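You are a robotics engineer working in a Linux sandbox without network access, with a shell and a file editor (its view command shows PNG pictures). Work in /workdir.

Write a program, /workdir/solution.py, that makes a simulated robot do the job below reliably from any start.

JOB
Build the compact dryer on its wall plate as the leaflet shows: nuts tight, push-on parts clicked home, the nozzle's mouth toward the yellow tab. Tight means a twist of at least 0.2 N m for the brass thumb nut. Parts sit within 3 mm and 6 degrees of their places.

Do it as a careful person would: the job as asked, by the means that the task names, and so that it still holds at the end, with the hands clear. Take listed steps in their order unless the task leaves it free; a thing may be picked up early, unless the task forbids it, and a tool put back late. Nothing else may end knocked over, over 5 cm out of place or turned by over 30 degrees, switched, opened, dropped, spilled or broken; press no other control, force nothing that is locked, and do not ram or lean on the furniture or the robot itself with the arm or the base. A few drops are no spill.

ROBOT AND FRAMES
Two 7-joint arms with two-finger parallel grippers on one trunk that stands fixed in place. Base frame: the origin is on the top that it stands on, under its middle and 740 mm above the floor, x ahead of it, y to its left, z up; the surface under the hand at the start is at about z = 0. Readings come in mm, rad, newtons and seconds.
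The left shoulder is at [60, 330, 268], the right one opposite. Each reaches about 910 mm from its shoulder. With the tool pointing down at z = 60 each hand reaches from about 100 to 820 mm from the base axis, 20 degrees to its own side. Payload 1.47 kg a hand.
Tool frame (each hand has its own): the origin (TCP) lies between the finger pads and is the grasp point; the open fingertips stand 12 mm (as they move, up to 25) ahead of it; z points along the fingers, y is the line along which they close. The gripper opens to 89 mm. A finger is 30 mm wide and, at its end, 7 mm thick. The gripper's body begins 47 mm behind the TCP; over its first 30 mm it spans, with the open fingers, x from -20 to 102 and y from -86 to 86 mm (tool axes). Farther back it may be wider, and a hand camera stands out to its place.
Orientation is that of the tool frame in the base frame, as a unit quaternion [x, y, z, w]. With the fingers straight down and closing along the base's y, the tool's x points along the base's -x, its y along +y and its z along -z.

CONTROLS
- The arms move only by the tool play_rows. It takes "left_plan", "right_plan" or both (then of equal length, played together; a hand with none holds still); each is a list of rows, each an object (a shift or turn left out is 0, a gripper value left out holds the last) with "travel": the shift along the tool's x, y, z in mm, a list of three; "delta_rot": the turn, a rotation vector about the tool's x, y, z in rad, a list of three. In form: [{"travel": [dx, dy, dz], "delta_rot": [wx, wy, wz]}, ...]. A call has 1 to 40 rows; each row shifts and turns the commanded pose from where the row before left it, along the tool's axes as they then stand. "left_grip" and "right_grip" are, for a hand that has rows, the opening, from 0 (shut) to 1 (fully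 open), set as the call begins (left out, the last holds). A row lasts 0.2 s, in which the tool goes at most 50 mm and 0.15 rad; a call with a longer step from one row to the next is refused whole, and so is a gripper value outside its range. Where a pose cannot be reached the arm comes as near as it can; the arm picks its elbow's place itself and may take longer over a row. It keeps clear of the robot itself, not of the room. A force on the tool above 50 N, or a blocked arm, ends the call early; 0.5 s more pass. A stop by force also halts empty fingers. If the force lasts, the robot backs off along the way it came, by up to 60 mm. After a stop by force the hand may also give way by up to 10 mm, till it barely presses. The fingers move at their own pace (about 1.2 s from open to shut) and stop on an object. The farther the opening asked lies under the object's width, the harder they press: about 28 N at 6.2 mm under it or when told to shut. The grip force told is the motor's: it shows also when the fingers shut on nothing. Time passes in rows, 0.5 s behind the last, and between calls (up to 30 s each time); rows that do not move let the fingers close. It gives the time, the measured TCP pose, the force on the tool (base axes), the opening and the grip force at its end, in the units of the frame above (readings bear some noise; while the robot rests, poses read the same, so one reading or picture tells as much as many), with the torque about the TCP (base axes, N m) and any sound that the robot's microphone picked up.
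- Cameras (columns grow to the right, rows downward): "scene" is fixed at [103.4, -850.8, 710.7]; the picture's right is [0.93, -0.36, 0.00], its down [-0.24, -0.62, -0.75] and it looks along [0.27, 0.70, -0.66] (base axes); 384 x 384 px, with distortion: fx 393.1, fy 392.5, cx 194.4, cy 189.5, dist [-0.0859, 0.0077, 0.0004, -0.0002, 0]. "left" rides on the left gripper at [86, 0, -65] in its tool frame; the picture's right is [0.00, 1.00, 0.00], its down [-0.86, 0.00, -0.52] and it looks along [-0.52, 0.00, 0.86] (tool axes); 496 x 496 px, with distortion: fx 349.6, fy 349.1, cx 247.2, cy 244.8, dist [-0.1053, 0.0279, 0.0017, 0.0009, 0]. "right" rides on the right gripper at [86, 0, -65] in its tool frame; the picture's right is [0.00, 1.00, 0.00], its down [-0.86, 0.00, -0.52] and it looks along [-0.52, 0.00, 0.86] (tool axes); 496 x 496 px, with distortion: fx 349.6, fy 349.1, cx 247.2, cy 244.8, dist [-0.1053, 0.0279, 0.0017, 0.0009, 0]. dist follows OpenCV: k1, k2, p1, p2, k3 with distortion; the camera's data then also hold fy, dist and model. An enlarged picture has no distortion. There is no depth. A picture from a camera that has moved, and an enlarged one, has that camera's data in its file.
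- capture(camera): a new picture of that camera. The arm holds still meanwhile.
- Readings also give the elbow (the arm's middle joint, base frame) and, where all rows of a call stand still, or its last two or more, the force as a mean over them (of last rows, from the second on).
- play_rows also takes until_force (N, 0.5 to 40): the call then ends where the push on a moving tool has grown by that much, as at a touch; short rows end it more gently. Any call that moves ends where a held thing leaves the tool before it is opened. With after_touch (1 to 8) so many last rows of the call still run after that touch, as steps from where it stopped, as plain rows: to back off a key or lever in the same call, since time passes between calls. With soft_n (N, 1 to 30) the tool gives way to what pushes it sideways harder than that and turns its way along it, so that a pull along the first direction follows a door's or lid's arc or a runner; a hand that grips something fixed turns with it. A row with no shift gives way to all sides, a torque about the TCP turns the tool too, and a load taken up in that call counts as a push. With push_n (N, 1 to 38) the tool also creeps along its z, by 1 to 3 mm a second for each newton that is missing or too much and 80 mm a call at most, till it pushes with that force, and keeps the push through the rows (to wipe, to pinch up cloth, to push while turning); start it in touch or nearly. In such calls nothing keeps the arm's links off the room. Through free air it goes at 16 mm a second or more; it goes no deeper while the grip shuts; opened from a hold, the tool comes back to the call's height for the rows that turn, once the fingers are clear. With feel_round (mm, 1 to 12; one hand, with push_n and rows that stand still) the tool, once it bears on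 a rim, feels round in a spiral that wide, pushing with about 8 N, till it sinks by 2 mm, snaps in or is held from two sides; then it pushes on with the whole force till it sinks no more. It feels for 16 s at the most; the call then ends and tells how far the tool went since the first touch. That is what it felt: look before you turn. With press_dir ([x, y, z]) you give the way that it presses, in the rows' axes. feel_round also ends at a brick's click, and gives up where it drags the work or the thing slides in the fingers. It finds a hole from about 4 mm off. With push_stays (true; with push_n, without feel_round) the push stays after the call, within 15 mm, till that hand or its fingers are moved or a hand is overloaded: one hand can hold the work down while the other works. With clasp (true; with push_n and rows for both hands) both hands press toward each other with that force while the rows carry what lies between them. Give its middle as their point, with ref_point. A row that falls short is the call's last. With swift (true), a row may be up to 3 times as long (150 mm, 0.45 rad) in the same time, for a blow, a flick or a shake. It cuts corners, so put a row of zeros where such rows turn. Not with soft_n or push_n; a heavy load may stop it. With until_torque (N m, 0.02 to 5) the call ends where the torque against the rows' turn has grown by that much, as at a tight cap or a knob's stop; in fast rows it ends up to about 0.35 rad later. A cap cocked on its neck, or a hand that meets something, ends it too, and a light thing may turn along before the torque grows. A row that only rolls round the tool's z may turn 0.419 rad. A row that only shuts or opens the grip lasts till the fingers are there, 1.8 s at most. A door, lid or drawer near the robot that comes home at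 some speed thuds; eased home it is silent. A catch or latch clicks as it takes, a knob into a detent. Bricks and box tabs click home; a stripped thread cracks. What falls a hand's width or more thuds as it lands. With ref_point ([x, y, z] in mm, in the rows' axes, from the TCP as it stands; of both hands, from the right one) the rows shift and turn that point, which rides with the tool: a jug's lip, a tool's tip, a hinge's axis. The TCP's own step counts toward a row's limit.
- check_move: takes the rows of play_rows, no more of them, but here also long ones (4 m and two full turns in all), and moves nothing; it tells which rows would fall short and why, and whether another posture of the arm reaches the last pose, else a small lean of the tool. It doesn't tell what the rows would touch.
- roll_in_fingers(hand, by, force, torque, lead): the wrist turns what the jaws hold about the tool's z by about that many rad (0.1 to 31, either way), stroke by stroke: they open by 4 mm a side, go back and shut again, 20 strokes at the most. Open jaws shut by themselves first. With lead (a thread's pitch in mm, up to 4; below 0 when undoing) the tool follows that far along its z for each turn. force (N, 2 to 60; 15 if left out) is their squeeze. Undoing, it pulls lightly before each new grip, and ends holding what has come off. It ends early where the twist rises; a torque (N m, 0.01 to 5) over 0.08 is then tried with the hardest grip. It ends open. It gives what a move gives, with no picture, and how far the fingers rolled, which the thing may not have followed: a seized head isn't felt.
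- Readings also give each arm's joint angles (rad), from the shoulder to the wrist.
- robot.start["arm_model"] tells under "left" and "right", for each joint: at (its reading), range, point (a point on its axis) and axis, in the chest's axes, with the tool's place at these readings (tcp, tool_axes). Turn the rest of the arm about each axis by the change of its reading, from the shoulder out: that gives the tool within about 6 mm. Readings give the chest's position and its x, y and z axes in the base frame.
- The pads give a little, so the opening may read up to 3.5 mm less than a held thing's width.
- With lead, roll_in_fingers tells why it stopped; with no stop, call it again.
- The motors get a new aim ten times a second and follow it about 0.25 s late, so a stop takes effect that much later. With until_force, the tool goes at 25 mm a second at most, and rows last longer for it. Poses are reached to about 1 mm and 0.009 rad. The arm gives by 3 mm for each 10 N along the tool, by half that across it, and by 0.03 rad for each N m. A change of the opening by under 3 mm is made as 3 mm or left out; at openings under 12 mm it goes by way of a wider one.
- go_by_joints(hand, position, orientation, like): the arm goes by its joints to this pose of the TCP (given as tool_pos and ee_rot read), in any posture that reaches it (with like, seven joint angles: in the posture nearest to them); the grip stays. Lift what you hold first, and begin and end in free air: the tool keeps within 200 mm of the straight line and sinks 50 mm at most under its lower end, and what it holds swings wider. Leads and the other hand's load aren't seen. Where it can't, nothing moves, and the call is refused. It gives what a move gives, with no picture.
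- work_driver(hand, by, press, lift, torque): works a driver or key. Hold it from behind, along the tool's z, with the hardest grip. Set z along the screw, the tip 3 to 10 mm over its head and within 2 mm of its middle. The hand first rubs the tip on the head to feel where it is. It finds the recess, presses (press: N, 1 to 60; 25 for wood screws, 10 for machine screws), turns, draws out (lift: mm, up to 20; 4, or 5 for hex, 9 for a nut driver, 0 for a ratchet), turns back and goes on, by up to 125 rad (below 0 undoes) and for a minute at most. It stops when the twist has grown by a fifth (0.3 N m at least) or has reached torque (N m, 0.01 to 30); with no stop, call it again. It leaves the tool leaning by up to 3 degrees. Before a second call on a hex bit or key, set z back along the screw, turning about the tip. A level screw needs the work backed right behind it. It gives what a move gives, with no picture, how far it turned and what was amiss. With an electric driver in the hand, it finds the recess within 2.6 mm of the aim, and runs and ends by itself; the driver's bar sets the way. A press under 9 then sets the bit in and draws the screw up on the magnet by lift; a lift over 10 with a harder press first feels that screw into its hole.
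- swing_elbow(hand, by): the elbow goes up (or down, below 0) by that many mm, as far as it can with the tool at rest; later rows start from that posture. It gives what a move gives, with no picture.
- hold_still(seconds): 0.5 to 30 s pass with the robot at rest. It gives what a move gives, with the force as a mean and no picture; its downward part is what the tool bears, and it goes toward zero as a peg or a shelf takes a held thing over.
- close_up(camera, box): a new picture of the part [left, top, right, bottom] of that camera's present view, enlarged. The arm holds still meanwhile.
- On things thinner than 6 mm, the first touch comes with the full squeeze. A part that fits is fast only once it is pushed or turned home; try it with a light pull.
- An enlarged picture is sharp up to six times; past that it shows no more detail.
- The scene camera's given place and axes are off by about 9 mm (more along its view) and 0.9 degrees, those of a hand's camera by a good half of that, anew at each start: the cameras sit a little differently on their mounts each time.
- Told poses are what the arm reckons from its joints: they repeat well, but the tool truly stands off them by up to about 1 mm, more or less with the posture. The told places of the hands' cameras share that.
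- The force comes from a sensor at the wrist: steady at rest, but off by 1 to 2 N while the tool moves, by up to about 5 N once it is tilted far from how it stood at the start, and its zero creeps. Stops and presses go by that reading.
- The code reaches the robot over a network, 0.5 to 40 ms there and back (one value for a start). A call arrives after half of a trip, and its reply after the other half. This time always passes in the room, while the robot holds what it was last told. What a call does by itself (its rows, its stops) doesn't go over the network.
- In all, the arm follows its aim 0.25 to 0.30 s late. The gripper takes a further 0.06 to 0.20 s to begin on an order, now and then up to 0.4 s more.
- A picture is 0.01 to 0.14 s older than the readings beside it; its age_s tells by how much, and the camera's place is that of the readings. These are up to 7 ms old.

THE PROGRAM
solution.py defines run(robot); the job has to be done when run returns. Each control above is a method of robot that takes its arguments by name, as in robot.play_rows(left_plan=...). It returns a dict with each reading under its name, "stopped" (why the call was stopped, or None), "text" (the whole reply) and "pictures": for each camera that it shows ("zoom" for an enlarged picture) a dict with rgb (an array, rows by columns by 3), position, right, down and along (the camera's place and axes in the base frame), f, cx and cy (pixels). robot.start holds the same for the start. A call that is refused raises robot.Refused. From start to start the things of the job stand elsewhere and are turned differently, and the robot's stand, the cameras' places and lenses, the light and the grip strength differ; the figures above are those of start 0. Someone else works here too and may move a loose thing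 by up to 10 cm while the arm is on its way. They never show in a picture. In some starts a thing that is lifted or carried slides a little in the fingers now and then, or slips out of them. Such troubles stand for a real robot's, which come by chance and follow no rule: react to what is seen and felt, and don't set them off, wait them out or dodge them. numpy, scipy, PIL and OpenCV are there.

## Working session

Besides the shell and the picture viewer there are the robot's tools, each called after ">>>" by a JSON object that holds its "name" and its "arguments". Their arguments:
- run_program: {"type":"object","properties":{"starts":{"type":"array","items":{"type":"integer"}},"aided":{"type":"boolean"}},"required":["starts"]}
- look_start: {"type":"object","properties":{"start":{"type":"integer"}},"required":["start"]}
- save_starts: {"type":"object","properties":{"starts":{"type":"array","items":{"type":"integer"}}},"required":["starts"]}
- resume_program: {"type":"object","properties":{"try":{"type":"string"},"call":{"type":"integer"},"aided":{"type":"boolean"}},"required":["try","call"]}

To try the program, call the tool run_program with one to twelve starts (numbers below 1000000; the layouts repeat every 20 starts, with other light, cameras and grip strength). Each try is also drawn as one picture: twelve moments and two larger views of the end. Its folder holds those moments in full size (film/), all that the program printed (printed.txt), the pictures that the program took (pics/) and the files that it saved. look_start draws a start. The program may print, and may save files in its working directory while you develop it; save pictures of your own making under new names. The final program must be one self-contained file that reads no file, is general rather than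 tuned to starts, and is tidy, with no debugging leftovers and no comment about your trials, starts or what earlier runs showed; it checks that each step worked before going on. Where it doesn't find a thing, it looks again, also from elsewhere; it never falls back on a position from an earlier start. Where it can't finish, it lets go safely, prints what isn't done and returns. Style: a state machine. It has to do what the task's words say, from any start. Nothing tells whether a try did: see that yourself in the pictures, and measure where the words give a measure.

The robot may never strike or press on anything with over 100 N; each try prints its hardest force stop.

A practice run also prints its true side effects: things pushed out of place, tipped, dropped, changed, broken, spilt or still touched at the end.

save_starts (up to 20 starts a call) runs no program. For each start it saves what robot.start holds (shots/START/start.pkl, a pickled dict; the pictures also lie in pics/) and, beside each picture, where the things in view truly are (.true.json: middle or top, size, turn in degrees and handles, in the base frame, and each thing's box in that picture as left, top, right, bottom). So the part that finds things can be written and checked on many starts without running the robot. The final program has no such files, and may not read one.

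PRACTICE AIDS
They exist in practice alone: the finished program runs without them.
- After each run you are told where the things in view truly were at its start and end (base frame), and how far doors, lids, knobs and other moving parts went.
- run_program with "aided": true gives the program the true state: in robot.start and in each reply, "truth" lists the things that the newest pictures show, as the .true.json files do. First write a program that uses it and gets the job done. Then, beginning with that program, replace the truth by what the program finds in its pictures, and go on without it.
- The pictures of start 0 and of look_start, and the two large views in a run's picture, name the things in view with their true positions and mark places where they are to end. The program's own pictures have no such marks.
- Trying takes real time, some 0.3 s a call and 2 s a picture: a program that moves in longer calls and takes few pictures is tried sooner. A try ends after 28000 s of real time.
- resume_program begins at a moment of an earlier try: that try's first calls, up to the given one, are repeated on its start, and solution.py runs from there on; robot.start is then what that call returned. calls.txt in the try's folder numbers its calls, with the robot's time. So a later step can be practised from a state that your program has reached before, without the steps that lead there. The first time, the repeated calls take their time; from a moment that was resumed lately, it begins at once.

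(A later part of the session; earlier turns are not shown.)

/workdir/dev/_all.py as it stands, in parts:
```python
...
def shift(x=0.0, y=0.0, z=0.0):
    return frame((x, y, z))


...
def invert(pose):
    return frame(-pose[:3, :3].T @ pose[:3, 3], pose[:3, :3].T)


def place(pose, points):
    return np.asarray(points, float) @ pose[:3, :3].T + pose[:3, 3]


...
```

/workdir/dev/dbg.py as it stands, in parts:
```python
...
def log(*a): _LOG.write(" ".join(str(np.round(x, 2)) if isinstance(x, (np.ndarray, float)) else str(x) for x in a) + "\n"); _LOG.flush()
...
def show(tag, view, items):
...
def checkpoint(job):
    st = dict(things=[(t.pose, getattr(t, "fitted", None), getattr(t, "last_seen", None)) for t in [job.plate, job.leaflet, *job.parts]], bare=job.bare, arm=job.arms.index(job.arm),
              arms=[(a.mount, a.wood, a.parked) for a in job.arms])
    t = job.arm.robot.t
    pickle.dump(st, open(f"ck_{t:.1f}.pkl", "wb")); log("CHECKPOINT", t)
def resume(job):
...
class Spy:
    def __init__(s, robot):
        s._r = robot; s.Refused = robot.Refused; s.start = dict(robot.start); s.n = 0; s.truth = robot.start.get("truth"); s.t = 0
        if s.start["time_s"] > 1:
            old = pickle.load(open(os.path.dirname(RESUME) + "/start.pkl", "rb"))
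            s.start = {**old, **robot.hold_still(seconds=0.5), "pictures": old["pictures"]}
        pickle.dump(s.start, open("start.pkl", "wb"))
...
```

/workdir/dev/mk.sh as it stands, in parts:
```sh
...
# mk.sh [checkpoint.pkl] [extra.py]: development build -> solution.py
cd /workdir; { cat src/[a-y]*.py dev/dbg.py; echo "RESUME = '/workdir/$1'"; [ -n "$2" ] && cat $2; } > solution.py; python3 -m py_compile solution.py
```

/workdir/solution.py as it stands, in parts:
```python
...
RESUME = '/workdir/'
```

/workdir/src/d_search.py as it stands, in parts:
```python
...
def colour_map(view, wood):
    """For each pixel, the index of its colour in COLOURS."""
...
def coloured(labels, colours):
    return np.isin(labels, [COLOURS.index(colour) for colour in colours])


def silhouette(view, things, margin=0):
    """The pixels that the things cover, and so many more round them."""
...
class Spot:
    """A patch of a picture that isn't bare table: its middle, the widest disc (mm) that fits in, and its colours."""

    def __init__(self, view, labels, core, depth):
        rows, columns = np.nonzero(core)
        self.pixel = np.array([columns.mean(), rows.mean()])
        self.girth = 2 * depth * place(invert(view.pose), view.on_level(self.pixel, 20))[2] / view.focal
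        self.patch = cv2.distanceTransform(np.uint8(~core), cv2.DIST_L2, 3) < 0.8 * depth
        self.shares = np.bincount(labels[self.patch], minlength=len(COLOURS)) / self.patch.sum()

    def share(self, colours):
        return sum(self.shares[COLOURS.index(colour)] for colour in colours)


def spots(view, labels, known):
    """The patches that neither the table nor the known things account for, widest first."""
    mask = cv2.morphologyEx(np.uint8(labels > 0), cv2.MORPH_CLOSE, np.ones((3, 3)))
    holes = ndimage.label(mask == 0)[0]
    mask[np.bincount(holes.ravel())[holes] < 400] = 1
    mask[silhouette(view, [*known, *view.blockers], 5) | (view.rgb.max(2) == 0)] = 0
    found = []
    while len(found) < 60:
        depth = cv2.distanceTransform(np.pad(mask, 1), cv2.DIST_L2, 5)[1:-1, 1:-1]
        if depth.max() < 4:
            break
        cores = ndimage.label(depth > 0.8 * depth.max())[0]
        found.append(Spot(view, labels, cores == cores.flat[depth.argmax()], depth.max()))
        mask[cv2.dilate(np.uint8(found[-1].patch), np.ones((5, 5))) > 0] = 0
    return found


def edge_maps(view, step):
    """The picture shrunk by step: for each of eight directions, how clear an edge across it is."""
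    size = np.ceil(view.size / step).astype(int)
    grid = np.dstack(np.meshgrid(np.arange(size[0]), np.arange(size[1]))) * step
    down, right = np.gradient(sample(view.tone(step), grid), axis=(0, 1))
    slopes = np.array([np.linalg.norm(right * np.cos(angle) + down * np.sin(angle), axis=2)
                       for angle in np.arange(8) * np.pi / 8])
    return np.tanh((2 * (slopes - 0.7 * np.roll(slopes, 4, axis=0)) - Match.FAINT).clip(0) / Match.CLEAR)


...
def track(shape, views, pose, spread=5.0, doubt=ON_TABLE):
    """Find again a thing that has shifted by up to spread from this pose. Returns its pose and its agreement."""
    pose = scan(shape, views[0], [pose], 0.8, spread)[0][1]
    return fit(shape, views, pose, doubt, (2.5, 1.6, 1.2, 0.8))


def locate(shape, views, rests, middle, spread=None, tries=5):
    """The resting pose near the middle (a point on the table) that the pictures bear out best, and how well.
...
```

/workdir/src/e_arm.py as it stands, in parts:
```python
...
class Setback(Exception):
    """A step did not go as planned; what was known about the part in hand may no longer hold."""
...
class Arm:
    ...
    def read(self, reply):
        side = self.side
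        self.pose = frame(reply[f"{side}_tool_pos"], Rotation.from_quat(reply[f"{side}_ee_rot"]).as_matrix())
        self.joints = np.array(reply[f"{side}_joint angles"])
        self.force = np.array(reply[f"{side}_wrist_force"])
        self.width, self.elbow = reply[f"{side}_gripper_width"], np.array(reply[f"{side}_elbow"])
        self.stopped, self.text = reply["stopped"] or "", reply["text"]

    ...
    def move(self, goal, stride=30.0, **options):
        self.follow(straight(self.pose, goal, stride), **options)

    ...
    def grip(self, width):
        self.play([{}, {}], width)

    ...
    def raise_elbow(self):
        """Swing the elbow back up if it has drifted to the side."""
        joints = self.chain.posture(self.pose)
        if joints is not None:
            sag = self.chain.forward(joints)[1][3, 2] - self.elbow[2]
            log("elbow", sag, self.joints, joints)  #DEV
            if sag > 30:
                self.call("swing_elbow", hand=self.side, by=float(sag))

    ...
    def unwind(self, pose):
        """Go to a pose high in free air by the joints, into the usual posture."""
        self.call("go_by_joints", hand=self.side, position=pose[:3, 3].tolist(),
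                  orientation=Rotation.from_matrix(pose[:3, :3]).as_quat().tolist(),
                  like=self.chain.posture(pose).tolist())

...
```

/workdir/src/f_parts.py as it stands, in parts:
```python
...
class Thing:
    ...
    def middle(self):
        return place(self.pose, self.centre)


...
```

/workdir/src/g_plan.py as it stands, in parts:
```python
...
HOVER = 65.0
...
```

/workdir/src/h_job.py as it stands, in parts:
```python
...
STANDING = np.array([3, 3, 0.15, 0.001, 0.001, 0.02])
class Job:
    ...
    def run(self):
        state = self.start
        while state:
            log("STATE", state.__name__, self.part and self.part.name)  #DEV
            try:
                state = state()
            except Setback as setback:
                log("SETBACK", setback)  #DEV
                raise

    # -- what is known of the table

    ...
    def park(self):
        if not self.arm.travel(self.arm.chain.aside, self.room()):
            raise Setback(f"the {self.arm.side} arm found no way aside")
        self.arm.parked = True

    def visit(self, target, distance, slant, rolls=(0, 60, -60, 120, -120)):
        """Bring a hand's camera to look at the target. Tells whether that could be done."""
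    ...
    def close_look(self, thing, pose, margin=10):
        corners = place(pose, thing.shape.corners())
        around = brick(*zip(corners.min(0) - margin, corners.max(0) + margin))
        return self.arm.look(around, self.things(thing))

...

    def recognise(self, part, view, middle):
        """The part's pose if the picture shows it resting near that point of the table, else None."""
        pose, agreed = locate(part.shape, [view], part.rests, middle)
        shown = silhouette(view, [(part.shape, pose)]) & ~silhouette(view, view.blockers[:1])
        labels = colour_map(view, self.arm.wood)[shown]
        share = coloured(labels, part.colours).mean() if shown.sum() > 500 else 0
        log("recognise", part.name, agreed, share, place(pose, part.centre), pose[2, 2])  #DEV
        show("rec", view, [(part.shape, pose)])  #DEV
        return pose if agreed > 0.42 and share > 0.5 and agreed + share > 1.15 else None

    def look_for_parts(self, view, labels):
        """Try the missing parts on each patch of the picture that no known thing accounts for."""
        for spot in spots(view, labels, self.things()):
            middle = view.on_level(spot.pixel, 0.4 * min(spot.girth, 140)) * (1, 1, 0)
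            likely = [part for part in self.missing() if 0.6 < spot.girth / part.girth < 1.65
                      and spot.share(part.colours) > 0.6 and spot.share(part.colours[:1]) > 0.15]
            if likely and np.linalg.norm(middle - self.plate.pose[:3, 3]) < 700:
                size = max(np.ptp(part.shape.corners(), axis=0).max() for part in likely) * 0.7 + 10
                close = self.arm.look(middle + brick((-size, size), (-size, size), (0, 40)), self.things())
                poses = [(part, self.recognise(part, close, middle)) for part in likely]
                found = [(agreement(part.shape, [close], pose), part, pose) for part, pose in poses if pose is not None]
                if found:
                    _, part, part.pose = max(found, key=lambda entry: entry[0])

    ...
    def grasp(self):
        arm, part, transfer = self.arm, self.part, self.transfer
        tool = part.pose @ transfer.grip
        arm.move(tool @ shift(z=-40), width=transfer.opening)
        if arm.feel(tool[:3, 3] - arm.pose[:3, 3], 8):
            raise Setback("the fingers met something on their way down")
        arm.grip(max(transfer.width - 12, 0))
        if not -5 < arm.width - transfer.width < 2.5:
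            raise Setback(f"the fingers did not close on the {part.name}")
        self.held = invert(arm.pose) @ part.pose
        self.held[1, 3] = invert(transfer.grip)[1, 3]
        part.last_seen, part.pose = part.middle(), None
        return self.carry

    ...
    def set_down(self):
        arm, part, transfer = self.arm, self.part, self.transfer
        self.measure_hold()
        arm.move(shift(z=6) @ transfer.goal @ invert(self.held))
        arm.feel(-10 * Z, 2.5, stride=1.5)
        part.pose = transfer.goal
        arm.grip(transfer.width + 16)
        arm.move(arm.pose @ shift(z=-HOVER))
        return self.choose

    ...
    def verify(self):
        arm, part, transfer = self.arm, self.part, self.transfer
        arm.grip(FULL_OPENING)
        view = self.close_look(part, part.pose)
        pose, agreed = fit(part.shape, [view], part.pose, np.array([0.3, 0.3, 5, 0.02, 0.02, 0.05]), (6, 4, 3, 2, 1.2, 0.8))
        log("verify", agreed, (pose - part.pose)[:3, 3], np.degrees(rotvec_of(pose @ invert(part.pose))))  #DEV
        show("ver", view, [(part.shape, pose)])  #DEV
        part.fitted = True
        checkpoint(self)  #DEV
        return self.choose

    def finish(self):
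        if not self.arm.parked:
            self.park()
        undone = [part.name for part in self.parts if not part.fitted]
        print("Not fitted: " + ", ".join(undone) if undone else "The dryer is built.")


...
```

```bash
cd /workdir; grep -v '^  ov' runs/011_start0/log.txt | cut -c1-210 | tail -90
```

```text
  #18 t26.8 play l plan=13 [346.5, -11.1, 194.3] F [0.1, 0.4, 0.8] w 88.7 
elbow 29.68 [-0.55  0.48  1.5   2.03 -0.3   1.22 -2.02] [ 0.79  0.07  0.    2.04  0.18  1.19 -2.41]
  #21 t33.3 play l plan=29 [466.4, 9.4, 238.3] F [-0.1, 0.4, 0.2] w 88.7 
elbow 3.25 [-0.03  0.26  0.75  1.76 -0.12  1.25  0.94] [0.64 0.2  0.   1.76 0.07 1.24 0.81]
  #24 t36.4 play l plan=12 [364.6, 17.8, 202.8] F [-0.3, 0.4, 0.2] w 88.7 
elbow 0.57 [ 0.14 -0.01  0.72  2.11 -0.12  1.14  2.33] [ 0.86 -0.01  0.    2.11 -0.13  1.14  2.34]
calibrated left 5 0.77 [365.36 -10.34  -0.07] -0.16 [ 0.4  -0.82 -2.35] [ 0.25 -0.4  -0.53]
  #27 t44.0 play l plan=28 [338.9, 658.3, 433.9] F [-0.3, 0.3, 0.1] w 88.7 
elbow -0.13 [-0.55 -0.1  -0.28  1.56 -0.04  1.68  0.03] [-0.86 -0.1   0.    1.56 -0.01  1.69  0.01]
  #29 t49.6 play r plan=25 [369.0, -3.3, 320.5] F [-1.2, 0.5, 0.6] w 88.7 
elbow 14.65 [ 0.02 -0.5   0.67  2.26  0.43  0.94 -0.33] [ 0.82 -0.38  0.    2.28 -0.01  0.87  0.01]
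  #32 t52.6 play r plan=12 [430.4, -27.5, 200.0] F [-0.1, 0.0, 0.0] w 88.7 
elbow 1.67 [-0.26  0.14  0.96  2.02 -0.08  1.08  0.98] [0.67 0.08 0.   2.02 0.05 1.08 0.88]
  #35 t55.7 play r plan=12 [362.3, -25.7, 194.8] F [0.3, -0.5, 0.4] w 88.7 
elbow -0.02 [-0.05  0.03  0.93  2.1  -0.2   1.19  2.43] [ 0.87  0.02  0.    2.1  -0.18  1.19  2.41]
  #38 t62.2 play r plan=29 [328.1, 92.0, 238.4] F [0.0, -0.4, 0.3] w 88.7 
elbow 26.22 [-0.13  0.46  1.38  1.81 -0.52  1.34 -0.48] [ 1.03  0.14  0.    1.84 -0.07  1.22 -0.81]
  #41 t65.4 play r plan=12 [330.2, -10.4, 202.3] F [0.0, 0.0, -0.4] w 88.7 
elbow 100.74 [-0.67  0.88  1.79  2.12 -0.71  1.39 -1.65] [ 0.81 -0.06  0.    2.17  0.13  1.14 -2.34]
  #42 t66.8 swin r by=100.74 [329.7, -10.2, 202.3] F [-0.4, -0.1, -0.2] w 88.7 
calibrated right 5 0.8 [365.16  -9.47  -0.07] 0.16 [-0.44 -1.32  3.38] [-0.33  0.29  0.04]
STATE survey None
  #45 t75.7 play r plan=35 [304.9, -474.7, 419.0] F [0.0, -0.7, 1.1] w 88.7 
elbow 49.33 [-2.63  1.25  2.78  2.4  -0.74  1.55  0.72] [-0.54 -1.07  0.    2.46  0.01  1.21 -0.01]
  #46 t76.9 swin r by=49.33 [304.8, -474.7, 419.0] F [-0.1, -0.6, 1.1] w 88.7 right hand out of reach, approached as far as the arm can: row 1
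recognise motor 0.12 1.0 [ 755.16 -368.93   23.  ] -0.0
recognise nozzle 0.04 0.86 [ 756.02 -372.82   21.  ] 1.0
recognise motor 0.21 0.52 [ 156.65 -594.16   23.  ] 0.0
recognise nozzle 0.35 1.0 [ 143.47 -627.58   21.  ] 1.0
recognise air filter 0.64 0.99 [ 345.24 -514.83    9.  ] 1.0
recognise motor 0.17 0.91 [ -67.09 -488.86   23.  ] -0.0
recognise nozzle 0.12 0.9 [ -69.52 -502.96   21.  ] 1.0
recognise fan housing 0.63 0.89 [ 415.28 -354.72   30.01] 1.0
recognise timer 0.88 0.97 [ 448.14 -187.31   14.03] 0.0
recognise terminal block 0.83 0.99 [ 268.32 -298.9     8.01] 0.0
recognise motor 0.05 1.0 [ 751.76 -463.     26.5 ] -1.0
recognise capacitor 0.2 0.99 [ 750.37 -433.6    13.5 ] 0.0
recognise nozzle 0.05 0.88 [ 758.73 -470.01   21.  ] 1.0
recognise capacitor 0.02 1.0 [ 117.36 -661.17   13.5 ] 0.0
recognise thumb nut 0.85 0.87 [ 159.75 -446.12    9.9 ] 1.0
recognise thumb nut 0.85 0.87 [ 159.75 -446.12    9.9 ] 1.0
recognise capacitor 0.25 0.96 [ 520.82 -599.25   26.  ] -1.0
recognise thumb nut 0.91 0.88 [ 174.57 -337.33    9.9 ] 1.0
recognise capacitor 0.4 1.0 [ 676.91 -619.85   13.5 ] 0.0
recognise capacitor 0.33 0.97 [ 212.13 -601.4    26.  ] -1.0
recognise capacitor 0.31 1.0 [ -61.04 -435.99   13.5 ] 0.0
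recognise capacitor 0.33 1.0 [ 750.27 -315.68   13.5 ] -0.0
recognise capacitor 0.4 0.99 [ 115.45 -616.27   13.5 ] -0.0
  #66 t88.5 play r plan=9 [306.3, -185.3, 420.6] F [-0.6, 0.9, 1.4] w 88.7 
elbow 9.84 [-2.13  1.1   2.94  2.44 -0.37  1.28  0.35] [ 0.54 -1.06  0.    2.46 -0.01  1.2   0.01]
recognise fan 0.76 0.99 [ 261.04 -195.57   10.8 ] 1.0
recognise heater 0.72 0.96 [451.47 200.36  19.99] -0.0
recognise motor 0.9 0.67 [200.34 -95.69  26.5 ] 1.0
recognise capacitor 0.22 0.99 [ 752.51 -297.44   13.5 ] -0.0
recognise nozzle 0.06 0.89 [ 755.9 -305.7   21. ] 1.0
recognise capacitor 0.28 0.66 [452.83 275.46  13.5 ] 0.0
recognise nozzle 0.41 0.61 [462.53 273.81  21.  ] 1.0
recognise capacitor 0.3 1.0 [ -59.73 -147.26   13.5 ] -0.0
recognise nozzle 0.1 1.0 [ -82.42 -156.7    21.  ] 1.0
recognise fuse carrier 0.81 0.86 [319.32 163.65   7.01] -0.0
recognise capacitor 0.92 0.96 [221.08 101.58  26.  ] 1.0
recognise nozzle 0.41 0.32 [239.2  107.11  21.  ] 1.0
  #77 t99.3 play r plan=22 [337.0, -659.6, 428.6] F [0.0, -0.1, 0.2] w 88.7 
elbow 23.99 [-2.46  0.45  1.98  1.55 -0.41  1.76  0.35] [-0.88 -0.1   0.    1.58  0.01  1.67 -0.  ]
  #79 t104.3 play l plan=22 [305.7, 185.7, 419.5] F [0.2, -0.8, -1.6] w 88.7 
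elbow 9.11 [ 0.1  -1.11  0.19  2.45  0.34  1.26 -0.32] [ 0.53 -1.07  0.    2.47  0.    1.2  -0.  ]
recognise cover 0.61 0.97 [488.95 376.66  55.96] 1.0
recognise nozzle 0.4 0.8 [214.03 234.87  20.99] 1.0
recognise nozzle 0.06 0.91 [762.45 178.55  21.  ] 1.0
recognise nozzle 0.23 0.76 [420.35 502.74  21.  ] 1.0
recognise nozzle 0.13 0.15 [153.49 174.26  21.  ] 1.0
recognise nozzle 0.05 0.87 [-68.32 161.36  21.  ] 1.0
  #88 t110.7 play l plan=9 [304.3, 474.9, 421.6] F [0.4, 0.0, -0.9] w 88.7 
elbow -0.79 [-0.53 -1.07 -0.    2.46 -0.    1.21  0.  ] [-0.53 -1.07  0.    2.46 -0.    1.21  0.  ]
recognise nozzle 0.59 0.71 [214.15 234.37  21.  ] 1.0
recognise button cap 0.88 0.91 [149.68 156.51   9.2 ] 1.0
missing []
CHECKPOINT 110.7
STATE choose None
  #93 t117.7 play l plan=25 [327.7, 113.9, 83.6] F [0.3, 0.7, 1.2] w 88.7 
elbow 6.31 [ 0.15  0.32  0.74  2.19 -0.48  1.34 -0.18] [ 0.86  0.24  0.    2.21 -0.3   1.26 -0.34]
transfer left False 26.0 52.0 pick [-34.45 317.71  31.99 -44.26   0.43   0.44] put [-22.64 297.25  29.56  99.55   0.95   0.16] [340. 240.   0.]
STATE inspect fuse carrier
recognise fuse carrier 0.92 0.8 [319.71 162.75   7.11] 0.0
inspect 1.0 0.34
STATE grasp fuse carrier
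  #95 t119.4 play l plan=1 grip=0.58 [326.3, 126.7, 65.3] F [-0.3, 0.8, 0.9] w 52.1 
  #96 t122.2 play l plan=11 until_force=8 [322.2, 150.2, 31.7] F [-0.6, 0.3, 0.8] w 52.1 
  #97 t123.8 play l plan=2 grip=0.16 [322.2, 150.3, 31.7] F [-0.5, 0.3, 0.9] w 14.1 
SETBACK the fingers did not close on the fuse carrier
```

```bash
cd /workdir; python3 - <<'E'
s=open('src/d_search.py').read()
s=s.replace('''    """A patch of a picture that isn't bare table: its middle, the widest disc (mm) that fits in, and its colours."""

    def __init__(self, view, labels, core, depth):''','''    """A patch of a picture that isn't bare table: its middle, the widest disc (mm) that fits in, and its colours."""

    def __init__(self, view, labels, unknown, core, depth):''')
s=s.replace('''        self.patch = cv2.distanceTransform(np.uint8(~core), cv2.DIST_L2, 3) < 0.8 * depth
''','''        away = cv2.distanceTransform(np.uint8(~core), cv2.DIST_L2, 3) / depth
        self.patch, around = away < 0.8, (away > 1.3) & (away < 1.8)
        self.stands_alone = unknown[around].sum() < 0.3 * around.sum()
''')
s=s.replace('''    found = []
    while len(found) < 60:''','''    found, unknown = [], mask.copy()
    while len(found) < 60:''').replace("Spot(view, labels, cores ==","Spot(view, labels, unknown, cores ==")
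s=s.replace('''def edge_maps(''','''def colour_agreement(view, labels, shape, pose, colours):
    """The share of a thing's outline that has its colours, less half the share of its surroundings that has."""
    sighted = ~silhouette(view, view.blockers[:1], 3)
    margin = view.focal / np.linalg.norm(view.eye - pose[:3, 3])
    inside = silhouette(view, [(shape, pose)]) & sighted
    around = silhouette(view, [(shape, pose)], 7 * margin) & ~silhouette(view, [(shape, pose), *view.blockers], 2 * margin)
    alike = coloured(labels, colours)
    return alike[inside].sum() / max(inside.sum(), 60) - 0.5 * alike[around].sum() / max(around.sum(), 1)


def edge_maps(''')
open('src/d_search.py','w').write(s)

s=open('src/h_job.py').read()
a=s.index('    def recognise('); b=s.index('    def look_for_parts(')
s=s[:a]+'''    def shows(self, part, view, pose, agreed):
        """Whether the picture bears out that the part is at this pose, its edges agreeing that well."""
        tinted = colour_agreement(view, colour_map(view, self.arm.wood), part.shape, pose, part.colours)
        log("shows", part.name, agreed, tinted, place(pose, part.centre), pose[2, 2])  #DEV
        show("rec", view, [(part.shape, pose)])  #DEV
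        return agreed > 0.35 and tinted > 0.45 and agreed + tinted > 1.15

    def recognise(self, part, view, middle):
        """The part's pose if the picture shows it resting near that point of the table, else None."""
        pose, agreed = locate(part.shape, [view], part.rests, middle)
        return pose if self.shows(part, view, pose, agreed) else None

'''+s[b:]
s=s.replace("if likely and np.linalg.norm(middle - self.plate.pose[:3, 3]) < 700:","if likely and spot.stands_alone and np.linalg.norm(middle - self.plate.pose[:3, 3]) < 700:")
s=s.replace('''                log("SETBACK", setback)  #DEV
                raise
''','''                log("SETBACK", setback)  #DEV
                if state == self.recover or self.part is None or self.part.setbacks > 2: raise
                state = self.recover
''')
s=s.replace('''        arm.grip(max(transfer.width - 12, 0))
''','''        view = self.close_look(part, part.pose)
        pose, agreed = track(part.shape, [view], part.pose, 4, STANDING)
        if not self.shows(part, view, pose, agreed):
            raise Setback(f"the {part.name} is not between the fingers")
        log("grasp off", (invert(arm.pose) @ pose - invert(transfer.grip))[:3, 3])  #DEV
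        part.pose = pose
        arm.grip(max(transfer.width - 12, 0))
''')
s=s.replace('''        part.pose = transfer.goal
        arm.grip(transfer.width + 16)
''','''        part.pose, self.held = transfer.goal, None
        arm.grip(transfer.width + 16)
''').replace('''        part.pose = transfer.goal
        arm.move(shift(z=45)''','''        part.pose, self.held = transfer.goal, None
        arm.move(shift(z=45)''')
s=s.replace('''    def finish(self):''','''    def recover(self):
        arm, part = self.arm, self.part
        part.setbacks += 1
        if self.held is not None:
            if abs(arm.width - self.transfer.width) < 5: raise Setback("still held")
            part.last_seen = place(arm.pose @ self.held, part.centre)
        elif part.pose is not None:
            part.last_seen = part.middle()
        part.pose = self.held = None
        arm.grip(self.transfer.opening)
        arm.move(arm.pose @ shift(z=-HOVER))
        return self.survey

    def finish(self):''')
s=s.replace('''        self.arm.parked = True

''','''        if abs(self.arm.joints[2]) > 1:
            self.arm.unwind(self.arm.chain.aside)
        self.arm.parked = True

''')
open('src/h_job.py','w').write(s)
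s=open('src/e_arm.py').read()
s=s.replace('''            log("elbow", sag, self.joints, joints)  #DEV
            if sag > 30:''','''            if sag > 60:''')
open('src/e_arm.py','w').write(s)
s=open('dev/dbg.py').read()
s=s.replace('''    t = job.arm.robot.t
    pickle.dump(st, open(f"ck_{t:.1f}.pkl", "wb")); log("CHECKPOINT", t)''','''    t = job.arm.robot.n
    pickle.dump(st, open(f"ck_{t}.pkl", "wb")); log("CHECKPOINT", t)''')
s=s.replace('''            old = pickle''','''            s.n = int(RESUME.split("_")[-1][:-4]) + 1
            old = pickle''')
open('dev/dbg.py','w').write(s)
E
grep -n "11[01]\.\|11[2-7]\." runs/011_start0/calls.txt | head; sed -n 86,94p runs/011_start0/calls.txt
```

```text
88:88 110.7 s play_rows
89:89 110.7 s capture
90:90 110.9 s close_up
91:91 111.5 s close_up
92:92 112.1 s check_move
93:93 117.7 s play_rows
94:94 117.7 s close_up
86 107.8 s close_up
87 108.3 s check_move
88 110.7 s play_rows
89 110.7 s capture
90 110.9 s close_up
91 111.5 s close_up
92 112.1 s check_move
93 117.7 s play_rows
94 117.7 s close_up
```

```bash
cd /workdir; ls; wc -l src/*.py dev/*.py dev/*.sh; ls runs
```

```text
__pycache__
dev
pics
runs
shots
solution.py
src
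start0
   201 src/a_geometry.py
   226 src/b_things.py
   147 src/c_vision.py
   184 src/d_search.py
   280 src/e_arm.py
    98 src/f_parts.py
   114 src/g_plan.py
   373 src/h_job.py
  1010 dev/_all.py
    93 dev/base0.py
    24 dev/data.py
    62 dev/dbg.py
    11 dev/m_cal.py
    11 dev/m_cal2.py
    11 dev/m_cal3.py
    26 dev/m_col.py
    24 dev/m_f.py
    45 dev/m_id.py
     9 dev/m_lab.py
    80 dev/m_parts.py
    20 dev/m_plate.py
    17 dev/m_plate2.py
    12 dev/mont.py
    33 dev/t_survey.py
    77 dev/tools.py
     3 dev/mk.sh
  3191 total
002_start1
003_start0
004_start0
005_start0
006_start0
007_start0
008_start0
008_start1
009_start0
010_start20
010_start21
010_start22
010_start23
010_start24
010_start25
010_start26
010_start27
010_start28
010_start29
011_start0
```

```bash
cd /workdir; cat src/h_job.py
```

```text
# ---------------------------------------------------------------------------
# The job, as a state machine: each state is a method that returns the next state
# ---------------------------------------------------------------------------

SURVEY_HEIGHT = 520
SURVEY_SPOTS = [(340, 165), (340, -165), (340, 495), (340, -495), (200, 0), (500, 330), (500, -330), (480, 0),
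                (220, 560), (220, -560), (480, 600), (480, -600), (230, 200), (230, -200)]
# Roll from the arm's own heading, slant and distance.
CALIBRATION_VIEWS = [(0, 10, 400), (-60, 34, 290), (-130, 18, 270), (60, 36, 340), (130, 22, 280), (90, 20, 260),
                     (-90, 20, 300), (30, 30, 280)]
IN_HAND = np.array([3, 0.3, 0.15, 0.002, 0.01, 0.03])
SLIPPED = np.array([4, 0.3, 4, 0.01, 0.2, 0.1])
STANDING = np.array([3, 3, 0.15, 0.001, 0.001, 0.02])


class Job:
    def __init__(self, robot):
        self.arms = [Arm(robot, side) for side in ("left", "right")]
        self.body = Thing("robot", robot_shape([arm.chain.base for arm in self.arms]))
        self.body.pose = np.eye(4)
        self.plate, self.leaflet = Thing("wall plate", plate_shape()), Thing("leaflet", leaflet_shape())
        self.parts = dryer_parts(self.plate)
        self.bare = set()
        self.part, self.transfer, self.held = None, None, None

    def run(self):
        state = self.start
        while state:
            log("STATE", state.__name__, self.part and self.part.name)  #DEV
            try:
                state = state()
            except Setback as setback:
                log("SETBACK", setback)  #DEV
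                if state == self.recover or self.part is None or self.part.setbacks > 2: raise
                state = self.recover

    # -- what is known of the table

    def things(self, *ignored):
        return [(thing.shape, thing.pose) for thing in (self.body, self.plate, self.leaflet, *self.parts)
                if thing.pose is not None and thing not in ignored]

    def room(self, *ignored):
        return Room(self.things(*ignored))

    def missing(self):
        return [part for part in self.parts if part.pose is None]

    def free_spots(self):
        """Bare spots of the table within easy reach, those with the most room round them first."""
        room, middle, rated = self.room(self.part), self.plate.pose[:3, 3], []
        distances = cv2.distanceTransform(np.uint8(room.heights(2) < 2), cv2.DIST_L2, 3)
        for cell in self.bare:
            spot = np.array([*cell, 0.0])
            if 170 < spot[0] < 480 and np.linalg.norm(spot - middle) < 400:
                space = distances[tuple((spot[:2] - Room.CORNER).astype(int))]
                rated.append((min(space, 130) - 0.1 * np.linalg.norm(spot - middle), space, spot))
        spots = []
        for _, space, spot in sorted(rated, key=lambda entry: -entry[0]):
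            if space > 50 and len(spots) < 10 and all(np.linalg.norm(spot - other) > 60 for other in spots):
                spots.append(spot)
        return spots

    # -- moving and looking

    def travel(self, arm, goal, room, load=None, then=()):
        """Bring an arm to the goal, the other one out of its way first. Tells whether that could be done."""
        if arm is not self.arm and not self.arm.parked:
            if arm.route(goal, room, load) is None:
                return False
            self.park()
        self.arm = arm
        return arm.travel(goal, room, load, then)

    def park(self):
        if not self.arm.travel(self.arm.chain.aside, self.room()):
            raise Setback(f"the {self.arm.side} arm found no way aside")
        if abs(self.arm.joints[2]) > 1:
            self.arm.unwind(self.arm.chain.aside)
        self.arm.parked = True

    def visit(self, target, distance, slant, rolls=(0, 60, -60, 120, -120)):
        """Bring a hand's camera to look at the target. Tells whether that could be done."""
        target, room = np.asarray(target, float), self.room()
        for arm in sorted(self.arms, key=lambda arm: np.linalg.norm(target[:2] - arm.chain.base) - 120 * (arm is self.arm)):
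            for roll in rolls:
                facing = heading(target[:2] - arm.chain.base) + 180 + roll
                if self.travel(arm, viewpoint(target, distance, slant, facing), room):
                    return True
        return False

    def overview(self):
        """A wide picture from the working hand, and its colours."""
        view = self.arm.look()
        if self.arm.wood is None:
            self.arm.wood = wood_colour(view)
        return view, colour_map(view, self.arm.wood)

    def close_look(self, thing, pose, margin=10):
        corners = place(pose, thing.shape.corners())
        around = brick(*zip(corners.min(0) - margin, corners.max(0) + margin))
        return self.arm.look(around, self.things(thing))

    def note_bare_table(self, view, labels):
        cells = np.array([(x, y, 0) for x in range(100, 600, 20) for y in range(-800, 801, 20)])
        pixels = view.project(cells)
        cells, pixels = cells[view.contains(pixels)], pixels[view.contains(pixels)].astype(int)
        space = cv2.distanceTransform(np.uint8(labels == 0), cv2.DIST_L2, 3)[pixels[:, 1], pixels[:, 0]]
        self.bare.update((x, y) for x, y, _ in cells[space * view.eye[2] / view.focal > 35])

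    def shows(self, part, view, pose, agreed):
        """Whether the picture bears out that the part is at this pose, its edges agreeing that well."""
        tinted = colour_agreement(view, colour_map(view, self.arm.wood), part.shape, pose, part.colours)
        log("shows", part.name, agreed, tinted, place(pose, part.centre), pose[2, 2])  #DEV
        show("rec", view, [(part.shape, pose)])  #DEV
        return agreed > 0.35 and tinted > 0.45 and agreed + tinted > 1.15

    def recognise(self, part, view, middle):
        """The part's pose if the picture shows it resting near that point of the table, else None."""
        pose, agreed = locate(part.shape, [view], part.rests, middle)
        return pose if self.shows(part, view, pose, agreed) else None

    def look_for_parts(self, view, labels):
        """Try the missing parts on each patch of the picture that no known thing accounts for."""
        for spot in spots(view, labels, self.things()):
            middle = view.on_level(spot.pixel, 0.4 * min(spot.girth, 140)) * (1, 1, 0)
            likely = [part for part in self.missing() if 0.6 < spot.girth / part.girth < 1.65
                      and spot.share(part.colours) > 0.6 and spot.share(part.colours[:1]) > 0.15]
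            if likely and spot.stands_alone and np.linalg.norm(middle - self.plate.pose[:3, 3]) < 700:
                size = max(np.ptp(part.shape.corners(), axis=0).max() for part in likely) * 0.7 + 10
                close = self.arm.look(middle + brick((-size, size), (-size, size), (0, 40)), self.things())
                poses = [(part, self.recognise(part, close, middle)) for part in likely]
                found = [(agreement(part.shape, [close], pose), part, pose) for part, pose in poses if pose is not None]
                if found:
                    _, part, part.pose = max(found, key=lambda entry: entry[0])

    # -- the states

    def start(self):
        for arm in self.arms:
            arm.move(shift(z=max(0, 380 - arm.pose[2, 3])) @ arm.pose)
        for arm in reversed(self.arms):
            arm.unwind(arm.chain.aside)
            arm.parked = True
        return self.find_plate

    def find_plate(self):
        for spot in SURVEY_SPOTS:
            if self.visit((*spot, 0), SURVEY_HEIGHT, 0):
                view, labels = self.overview()
                for patch in spots(view, labels, self.things()):
                    if 120 < patch.girth < 230:
                        pose, agreed = locate(self.plate.shape, [view], [(np.eye(4), 360)], view.on_level(patch.pixel, 0))
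                        log("plate", agreed, pose[:3, 3])  #DEV
                        if agreed > 0.48 and view.contains(view.project(pose[:3, 3]), 60):
                            self.plate.pose = pose
                            return self.find_leaflet
        return self.finish

    def find_leaflet(self):
        """The leaflet stands behind the plate; it is the one thing tall enough to be in a hand's way."""
        self.leaflet.pose = behind = self.plate.pose @ shift(x=180)
        if self.visit(place(behind, (-130, 0, 0)), SURVEY_HEIGHT, 0):
            view = self.arm.look()
            guesses = [behind @ turn(Z, yaw) for yaw in range(-12, 13)]
            pose = max(scan(self.leaflet.shape, view, guesses, 3.0, 110), key=lambda entry: entry[0])[1]
            self.leaflet.pose, agreed = fit(self.leaflet.shape, [view], pose, reaches=(8, 5, 3))
            log("leaflet", agreed, place(self.leaflet.pose, self.leaflet.centre), heading(self.leaflet.pose[:3, 0]))  #DEV
            show("leaf", view, [(self.leaflet.shape, self.leaflet.pose)])  #DEV
        return self.calibrate_cameras

    def calibrate_cameras(self):
        middle = place(self.plate.pose, (0, 0, 20))
        around = place(self.plate.pose, brick((-108, 108), (-108, 108), (0, 30)))
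        for arm in sorted(self.arms, key=lambda arm: arm is not self.arm):
            views, room = [], self.room()
            for roll, slant, distance in CALIBRATION_VIEWS:
                facing = heading(middle[:2] - arm.chain.base) + 180 + roll
                if len(views) < 5 and self.travel(arm, viewpoint(middle, distance, slant, facing), room):
                    views.append(arm.look(around))
            self.plate.pose, arm.mount, agreed = calibrate(self.plate.shape, views, self.plate.pose)
            log("calibrated", arm.side, len(views), agreed, self.plate.pose[:3, 3], heading(self.plate.pose[:3, 0]), arm.mount[:3, 3], np.degrees(rotvec_of(arm.mount)))  #DEV
        return self.survey

    def survey(self):
        """Look over the table till every part is found: first where a lost one was last seen, then everywhere."""
        places = [part.last_seen[:2] for part in self.missing() if part.last_seen is not None]
        nearest_first = sorted(SURVEY_SPOTS[:4], key=lambda spot: -spot[1] * self.arm.chain.base[1])
        for spot in places + nearest_first + SURVEY_SPOTS[4:]:
            if not self.missing():
                break
            if self.visit((*spot, 0), SURVEY_HEIGHT, 0):
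                view, labels = self.overview()
                self.note_bare_table(view, labels)
                self.look_for_parts(view, labels)
        log("missing", [part.name for part in self.missing()])  #DEV
        checkpoint(self)  #DEV
        return self.choose

    def choose(self):
        """Take up the next part of the leaflet, and bring a hand over it."""
        self.part = part = next((part for part in self.parts if not part.fitted), None)
        if part is None or part.pose is None:
            return self.finish
        planner = Planner(self.arms, part, self.room(part), self.free_spots())
        room = self.room()
        for transfer in itertools.islice(planner.transfers(), 60):
            tool = part.pose @ transfer.grip
            if self.travel(transfer.arm, tool @ shift(z=-HOVER), room, then=[tool]):
                self.transfer = transfer
                log("transfer", transfer.arm.side, transfer.final, transfer.width, transfer.opening, "pick", transfer.arm.chain.describe(tool), "put", transfer.arm.chain.describe(transfer.goal @ transfer.grip), transfer.goal[:3, 3])  #DEV
                return self.inspect
        raise Setback(f"no hand reaches the {part.name}")

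    def inspect(self):
        """See that the part is still there and lies as was thought, and just where."""
        part = self.part
        before = part.pose
        pose = self.recognise(part, self.close_look(part, before, 15), part.middle() * (1, 1, 0))
        if pose is None:
            part.last_seen, part.pose = part.middle(), None
            return self.survey
        if part.period == ROUND and abs(pose[2, 2]) > 0.5:
            pose = pose @ turn(Z, heading((invert(pose) @ before)[:3, 0]))
        part.pose = min((pose @ turn(Z, yaw) for yaw in range(0, 360, max(part.period, 180))), key=lambda p: gap(p, before)[1])
        distance, angle = gap(part.pose, before)
        log("inspect", distance, angle)  #DEV
        return self.grasp if distance < 8 and angle < 8 else self.choose

    def grasp(self):
        arm, part, transfer = self.arm, self.part, self.transfer
        tool = part.pose @ transfer.grip
        arm.move(tool @ shift(z=-40), width=transfer.opening)
        if arm.feel(tool[:3, 3] - arm.pose[:3, 3], 8):
            raise Setback("the fingers met something on their way down")
        view = self.close_look(part, part.pose)
        pose, agreed = track(part.shape, [view], part.pose, 4, STANDING)
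        if not self.shows(part, view, pose, agreed):
            raise Setback(f"the {part.name} is not between the fingers")
        log("grasp off", (invert(arm.pose) @ pose - invert(transfer.grip))[:3, 3])  #DEV
        part.pose = pose
        arm.grip(max(transfer.width - 12, 0))
        if not -5 < arm.width - transfer.width < 2.5:
            raise Setback(f"the fingers did not close on the {part.name}")
        self.held = invert(arm.pose) @ part.pose
        self.held[1, 3] = invert(transfer.grip)[1, 3]
        part.last_seen, part.pose = part.middle(), None
        return self.carry

    def carry(self):
        arm, part, transfer = self.arm, self.part, self.transfer
        above = shift(z=part.entry + 10 if transfer.final else 15) @ transfer.goal
        room = self.room()
        if not self.travel(arm, above @ invert(self.held), room, place(self.held, part.skin)):
            raise Setback(f"there is no way to carry the {part.name}")
        return self.align if transfer.final else self.set_down

    def measure_hold(self):
        """See how the part sits in the fingers."""
        arm, part = self.arm, self.part
        view = self.close_look(part, arm.pose @ self.held, 8)
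        del view.blockers[1:]
        start = arm.pose @ self.held
        firm, agreed = fit(part.shape, [view], start, IN_HAND, (3, 2, 1.2, 0.8, 0.6), arm.pose[:3, :3])
        loose, better = fit(part.shape, [view], start, SLIPPED, (5, 3, 2, 1.2, 0.8, 0.6), arm.pose[:3, :3])
        for tag, p, a in (("firm", firm, agreed), ("loose", loose, better)):  #DEV
            log("hold", tag, a, (invert(arm.pose) @ p)[:3, 3] - self.held[:3, 3], np.degrees(rotvec_of(invert(arm.pose) @ p @ invert(self.held))))  #DEV
        show("hold", view, [(part.shape, firm)])  #DEV
        distance, angle = gap(firm, loose)
        slipped = better > agreed + 0.08 and (distance > 2 or angle > 2)
        self.held = invert(arm.pose) @ (loose if slipped else firm)
        return view

    def set_down(self):
        arm, part, transfer = self.arm, self.part, self.transfer
        self.measure_hold()
        arm.move(shift(z=6) @ transfer.goal @ invert(self.held))
        arm.feel(-10 * Z, 2.5, stride=1.5)
        part.pose, self.held = transfer.goal, None
        arm.grip(transfer.width + 16)
        arm.move(arm.pose @ shift(z=-HOVER))
        return self.choose

    def align(self):
        """See the held part and what it goes on in the same pictures, and bring it right over its seat."""
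        arm, part, transfer = self.arm, self.part, self.transfer
        base = part.base
        seat = invert(base.pose) @ transfer.goal
        for _ in range(3):
            views = [self.measure_hold(), arm.look()]
            for view in views:
                view.blockers[1:] = [(part.shape, arm.pose @ self.held), *self.things(base, self.body, self.leaflet)]
            before = base.pose
            loose, better = fit(base.shape, views, base.pose, ANYHOW, (3, 2, 1.2, 0.8, 0.6))  #DEV
            base.pose, agreed = track(base.shape, views[::-1], base.pose, 4, STANDING)
            log("base", agreed, (base.pose @ seat - before @ seat)[:3, 3], heading(base.pose[:3, 0]), "loose", better, (loose @ seat - before @ seat)[:3, 3], np.degrees(rotvec_of(loose @ invert(before))))  #DEV
            for view in views: show("base", view, [(base.shape, base.pose)])  #DEV
            transfer.goal = base.pose @ seat
            goal = shift(z=part.entry + 4) @ transfer.goal @ invert(self.held)
            off = np.linalg.norm((goal - arm.pose)[:2, 3])
            arm.move(goal)
            if off < 1.5:
                break
        return self.insert

    def insert(self):
        arm, part, transfer = self.arm, self.part, self.transfer
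        def left():
            return (arm.pose @ self.held)[2, 3] - transfer.goal[2, 3]
        aim = arm.pose[:2, 3]
        arm.feel(-(left() + 3) * Z, 5, stride=3)
        log("touch", left(), arm.force, arm.pose[:2, 3] - aim)  #DEV
        if part.name == "thumb nut":
            return self.tighten
        arm.feel(-(left() + 12) * Z, 24, stride=1.5)
        log("pushed", left(), arm.force, arm.pose[:2, 3] - aim)  #DEV
        arm.feel(-0.3 * arm.force[2] * -Z * 0.8, 30, stride=3)
        log("eased", left(), arm.force, arm.pose[:2, 3] - aim)  #DEV
        return self.release

    def tighten(self):
        arm = self.arm
        for _ in range(4):
            arm.call("roll_in_fingers", hand=arm.side, by=31, force=15, torque=0.3, lead=1.0)
            if arm.stopped or "twist" in arm.text:
                break
        return self.release

    def release(self):
        arm, part, transfer = self.arm, self.part, self.transfer
        arm.grip(transfer.width + 8)
        part.pose, self.held = transfer.goal, None
        arm.move(shift(z=45) @ arm.pose)
        return self.verify

    def verify(self):
        arm, part, transfer = self.arm, self.part, self.transfer
        arm.grip(FULL_OPENING)
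        view = self.close_look(part, part.pose)
        pose, agreed = fit(part.shape, [view], part.pose, np.array([0.3, 0.3, 5, 0.02, 0.02, 0.05]), (6, 4, 3, 2, 1.2, 0.8))
        log("verify", agreed, (pose - part.pose)[:3, 3], np.degrees(rotvec_of(pose @ invert(part.pose))))  #DEV
        show("ver", view, [(part.shape, pose)])  #DEV
        part.fitted = True
        checkpoint(self)  #DEV
        return self.choose

    def recover(self):
        arm, part = self.arm, self.part
        part.setbacks += 1
        if self.held is not None:
            if abs(arm.width - self.transfer.width) < 5: raise Setback("still held")
            part.last_seen = place(arm.pose @ self.held, part.centre)
        elif part.pose is not None:
            part.last_seen = part.middle()
        part.pose = self.held = None
        arm.grip(self.transfer.opening)
        arm.move(arm.pose @ shift(z=-HOVER))
        return self.survey

    def finish(self):
        if not self.arm.parked:
            self.park()
        undone = [part.name for part in self.parts if not part.fitted]
        print("Not fitted: " + ", ".join(undone) if undone else "The dryer is built.")


def run(robot):
    robot = Spy(robot)  #DEV
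    job = Job(robot)
    resume(job)  #DEV
    job.run()
```

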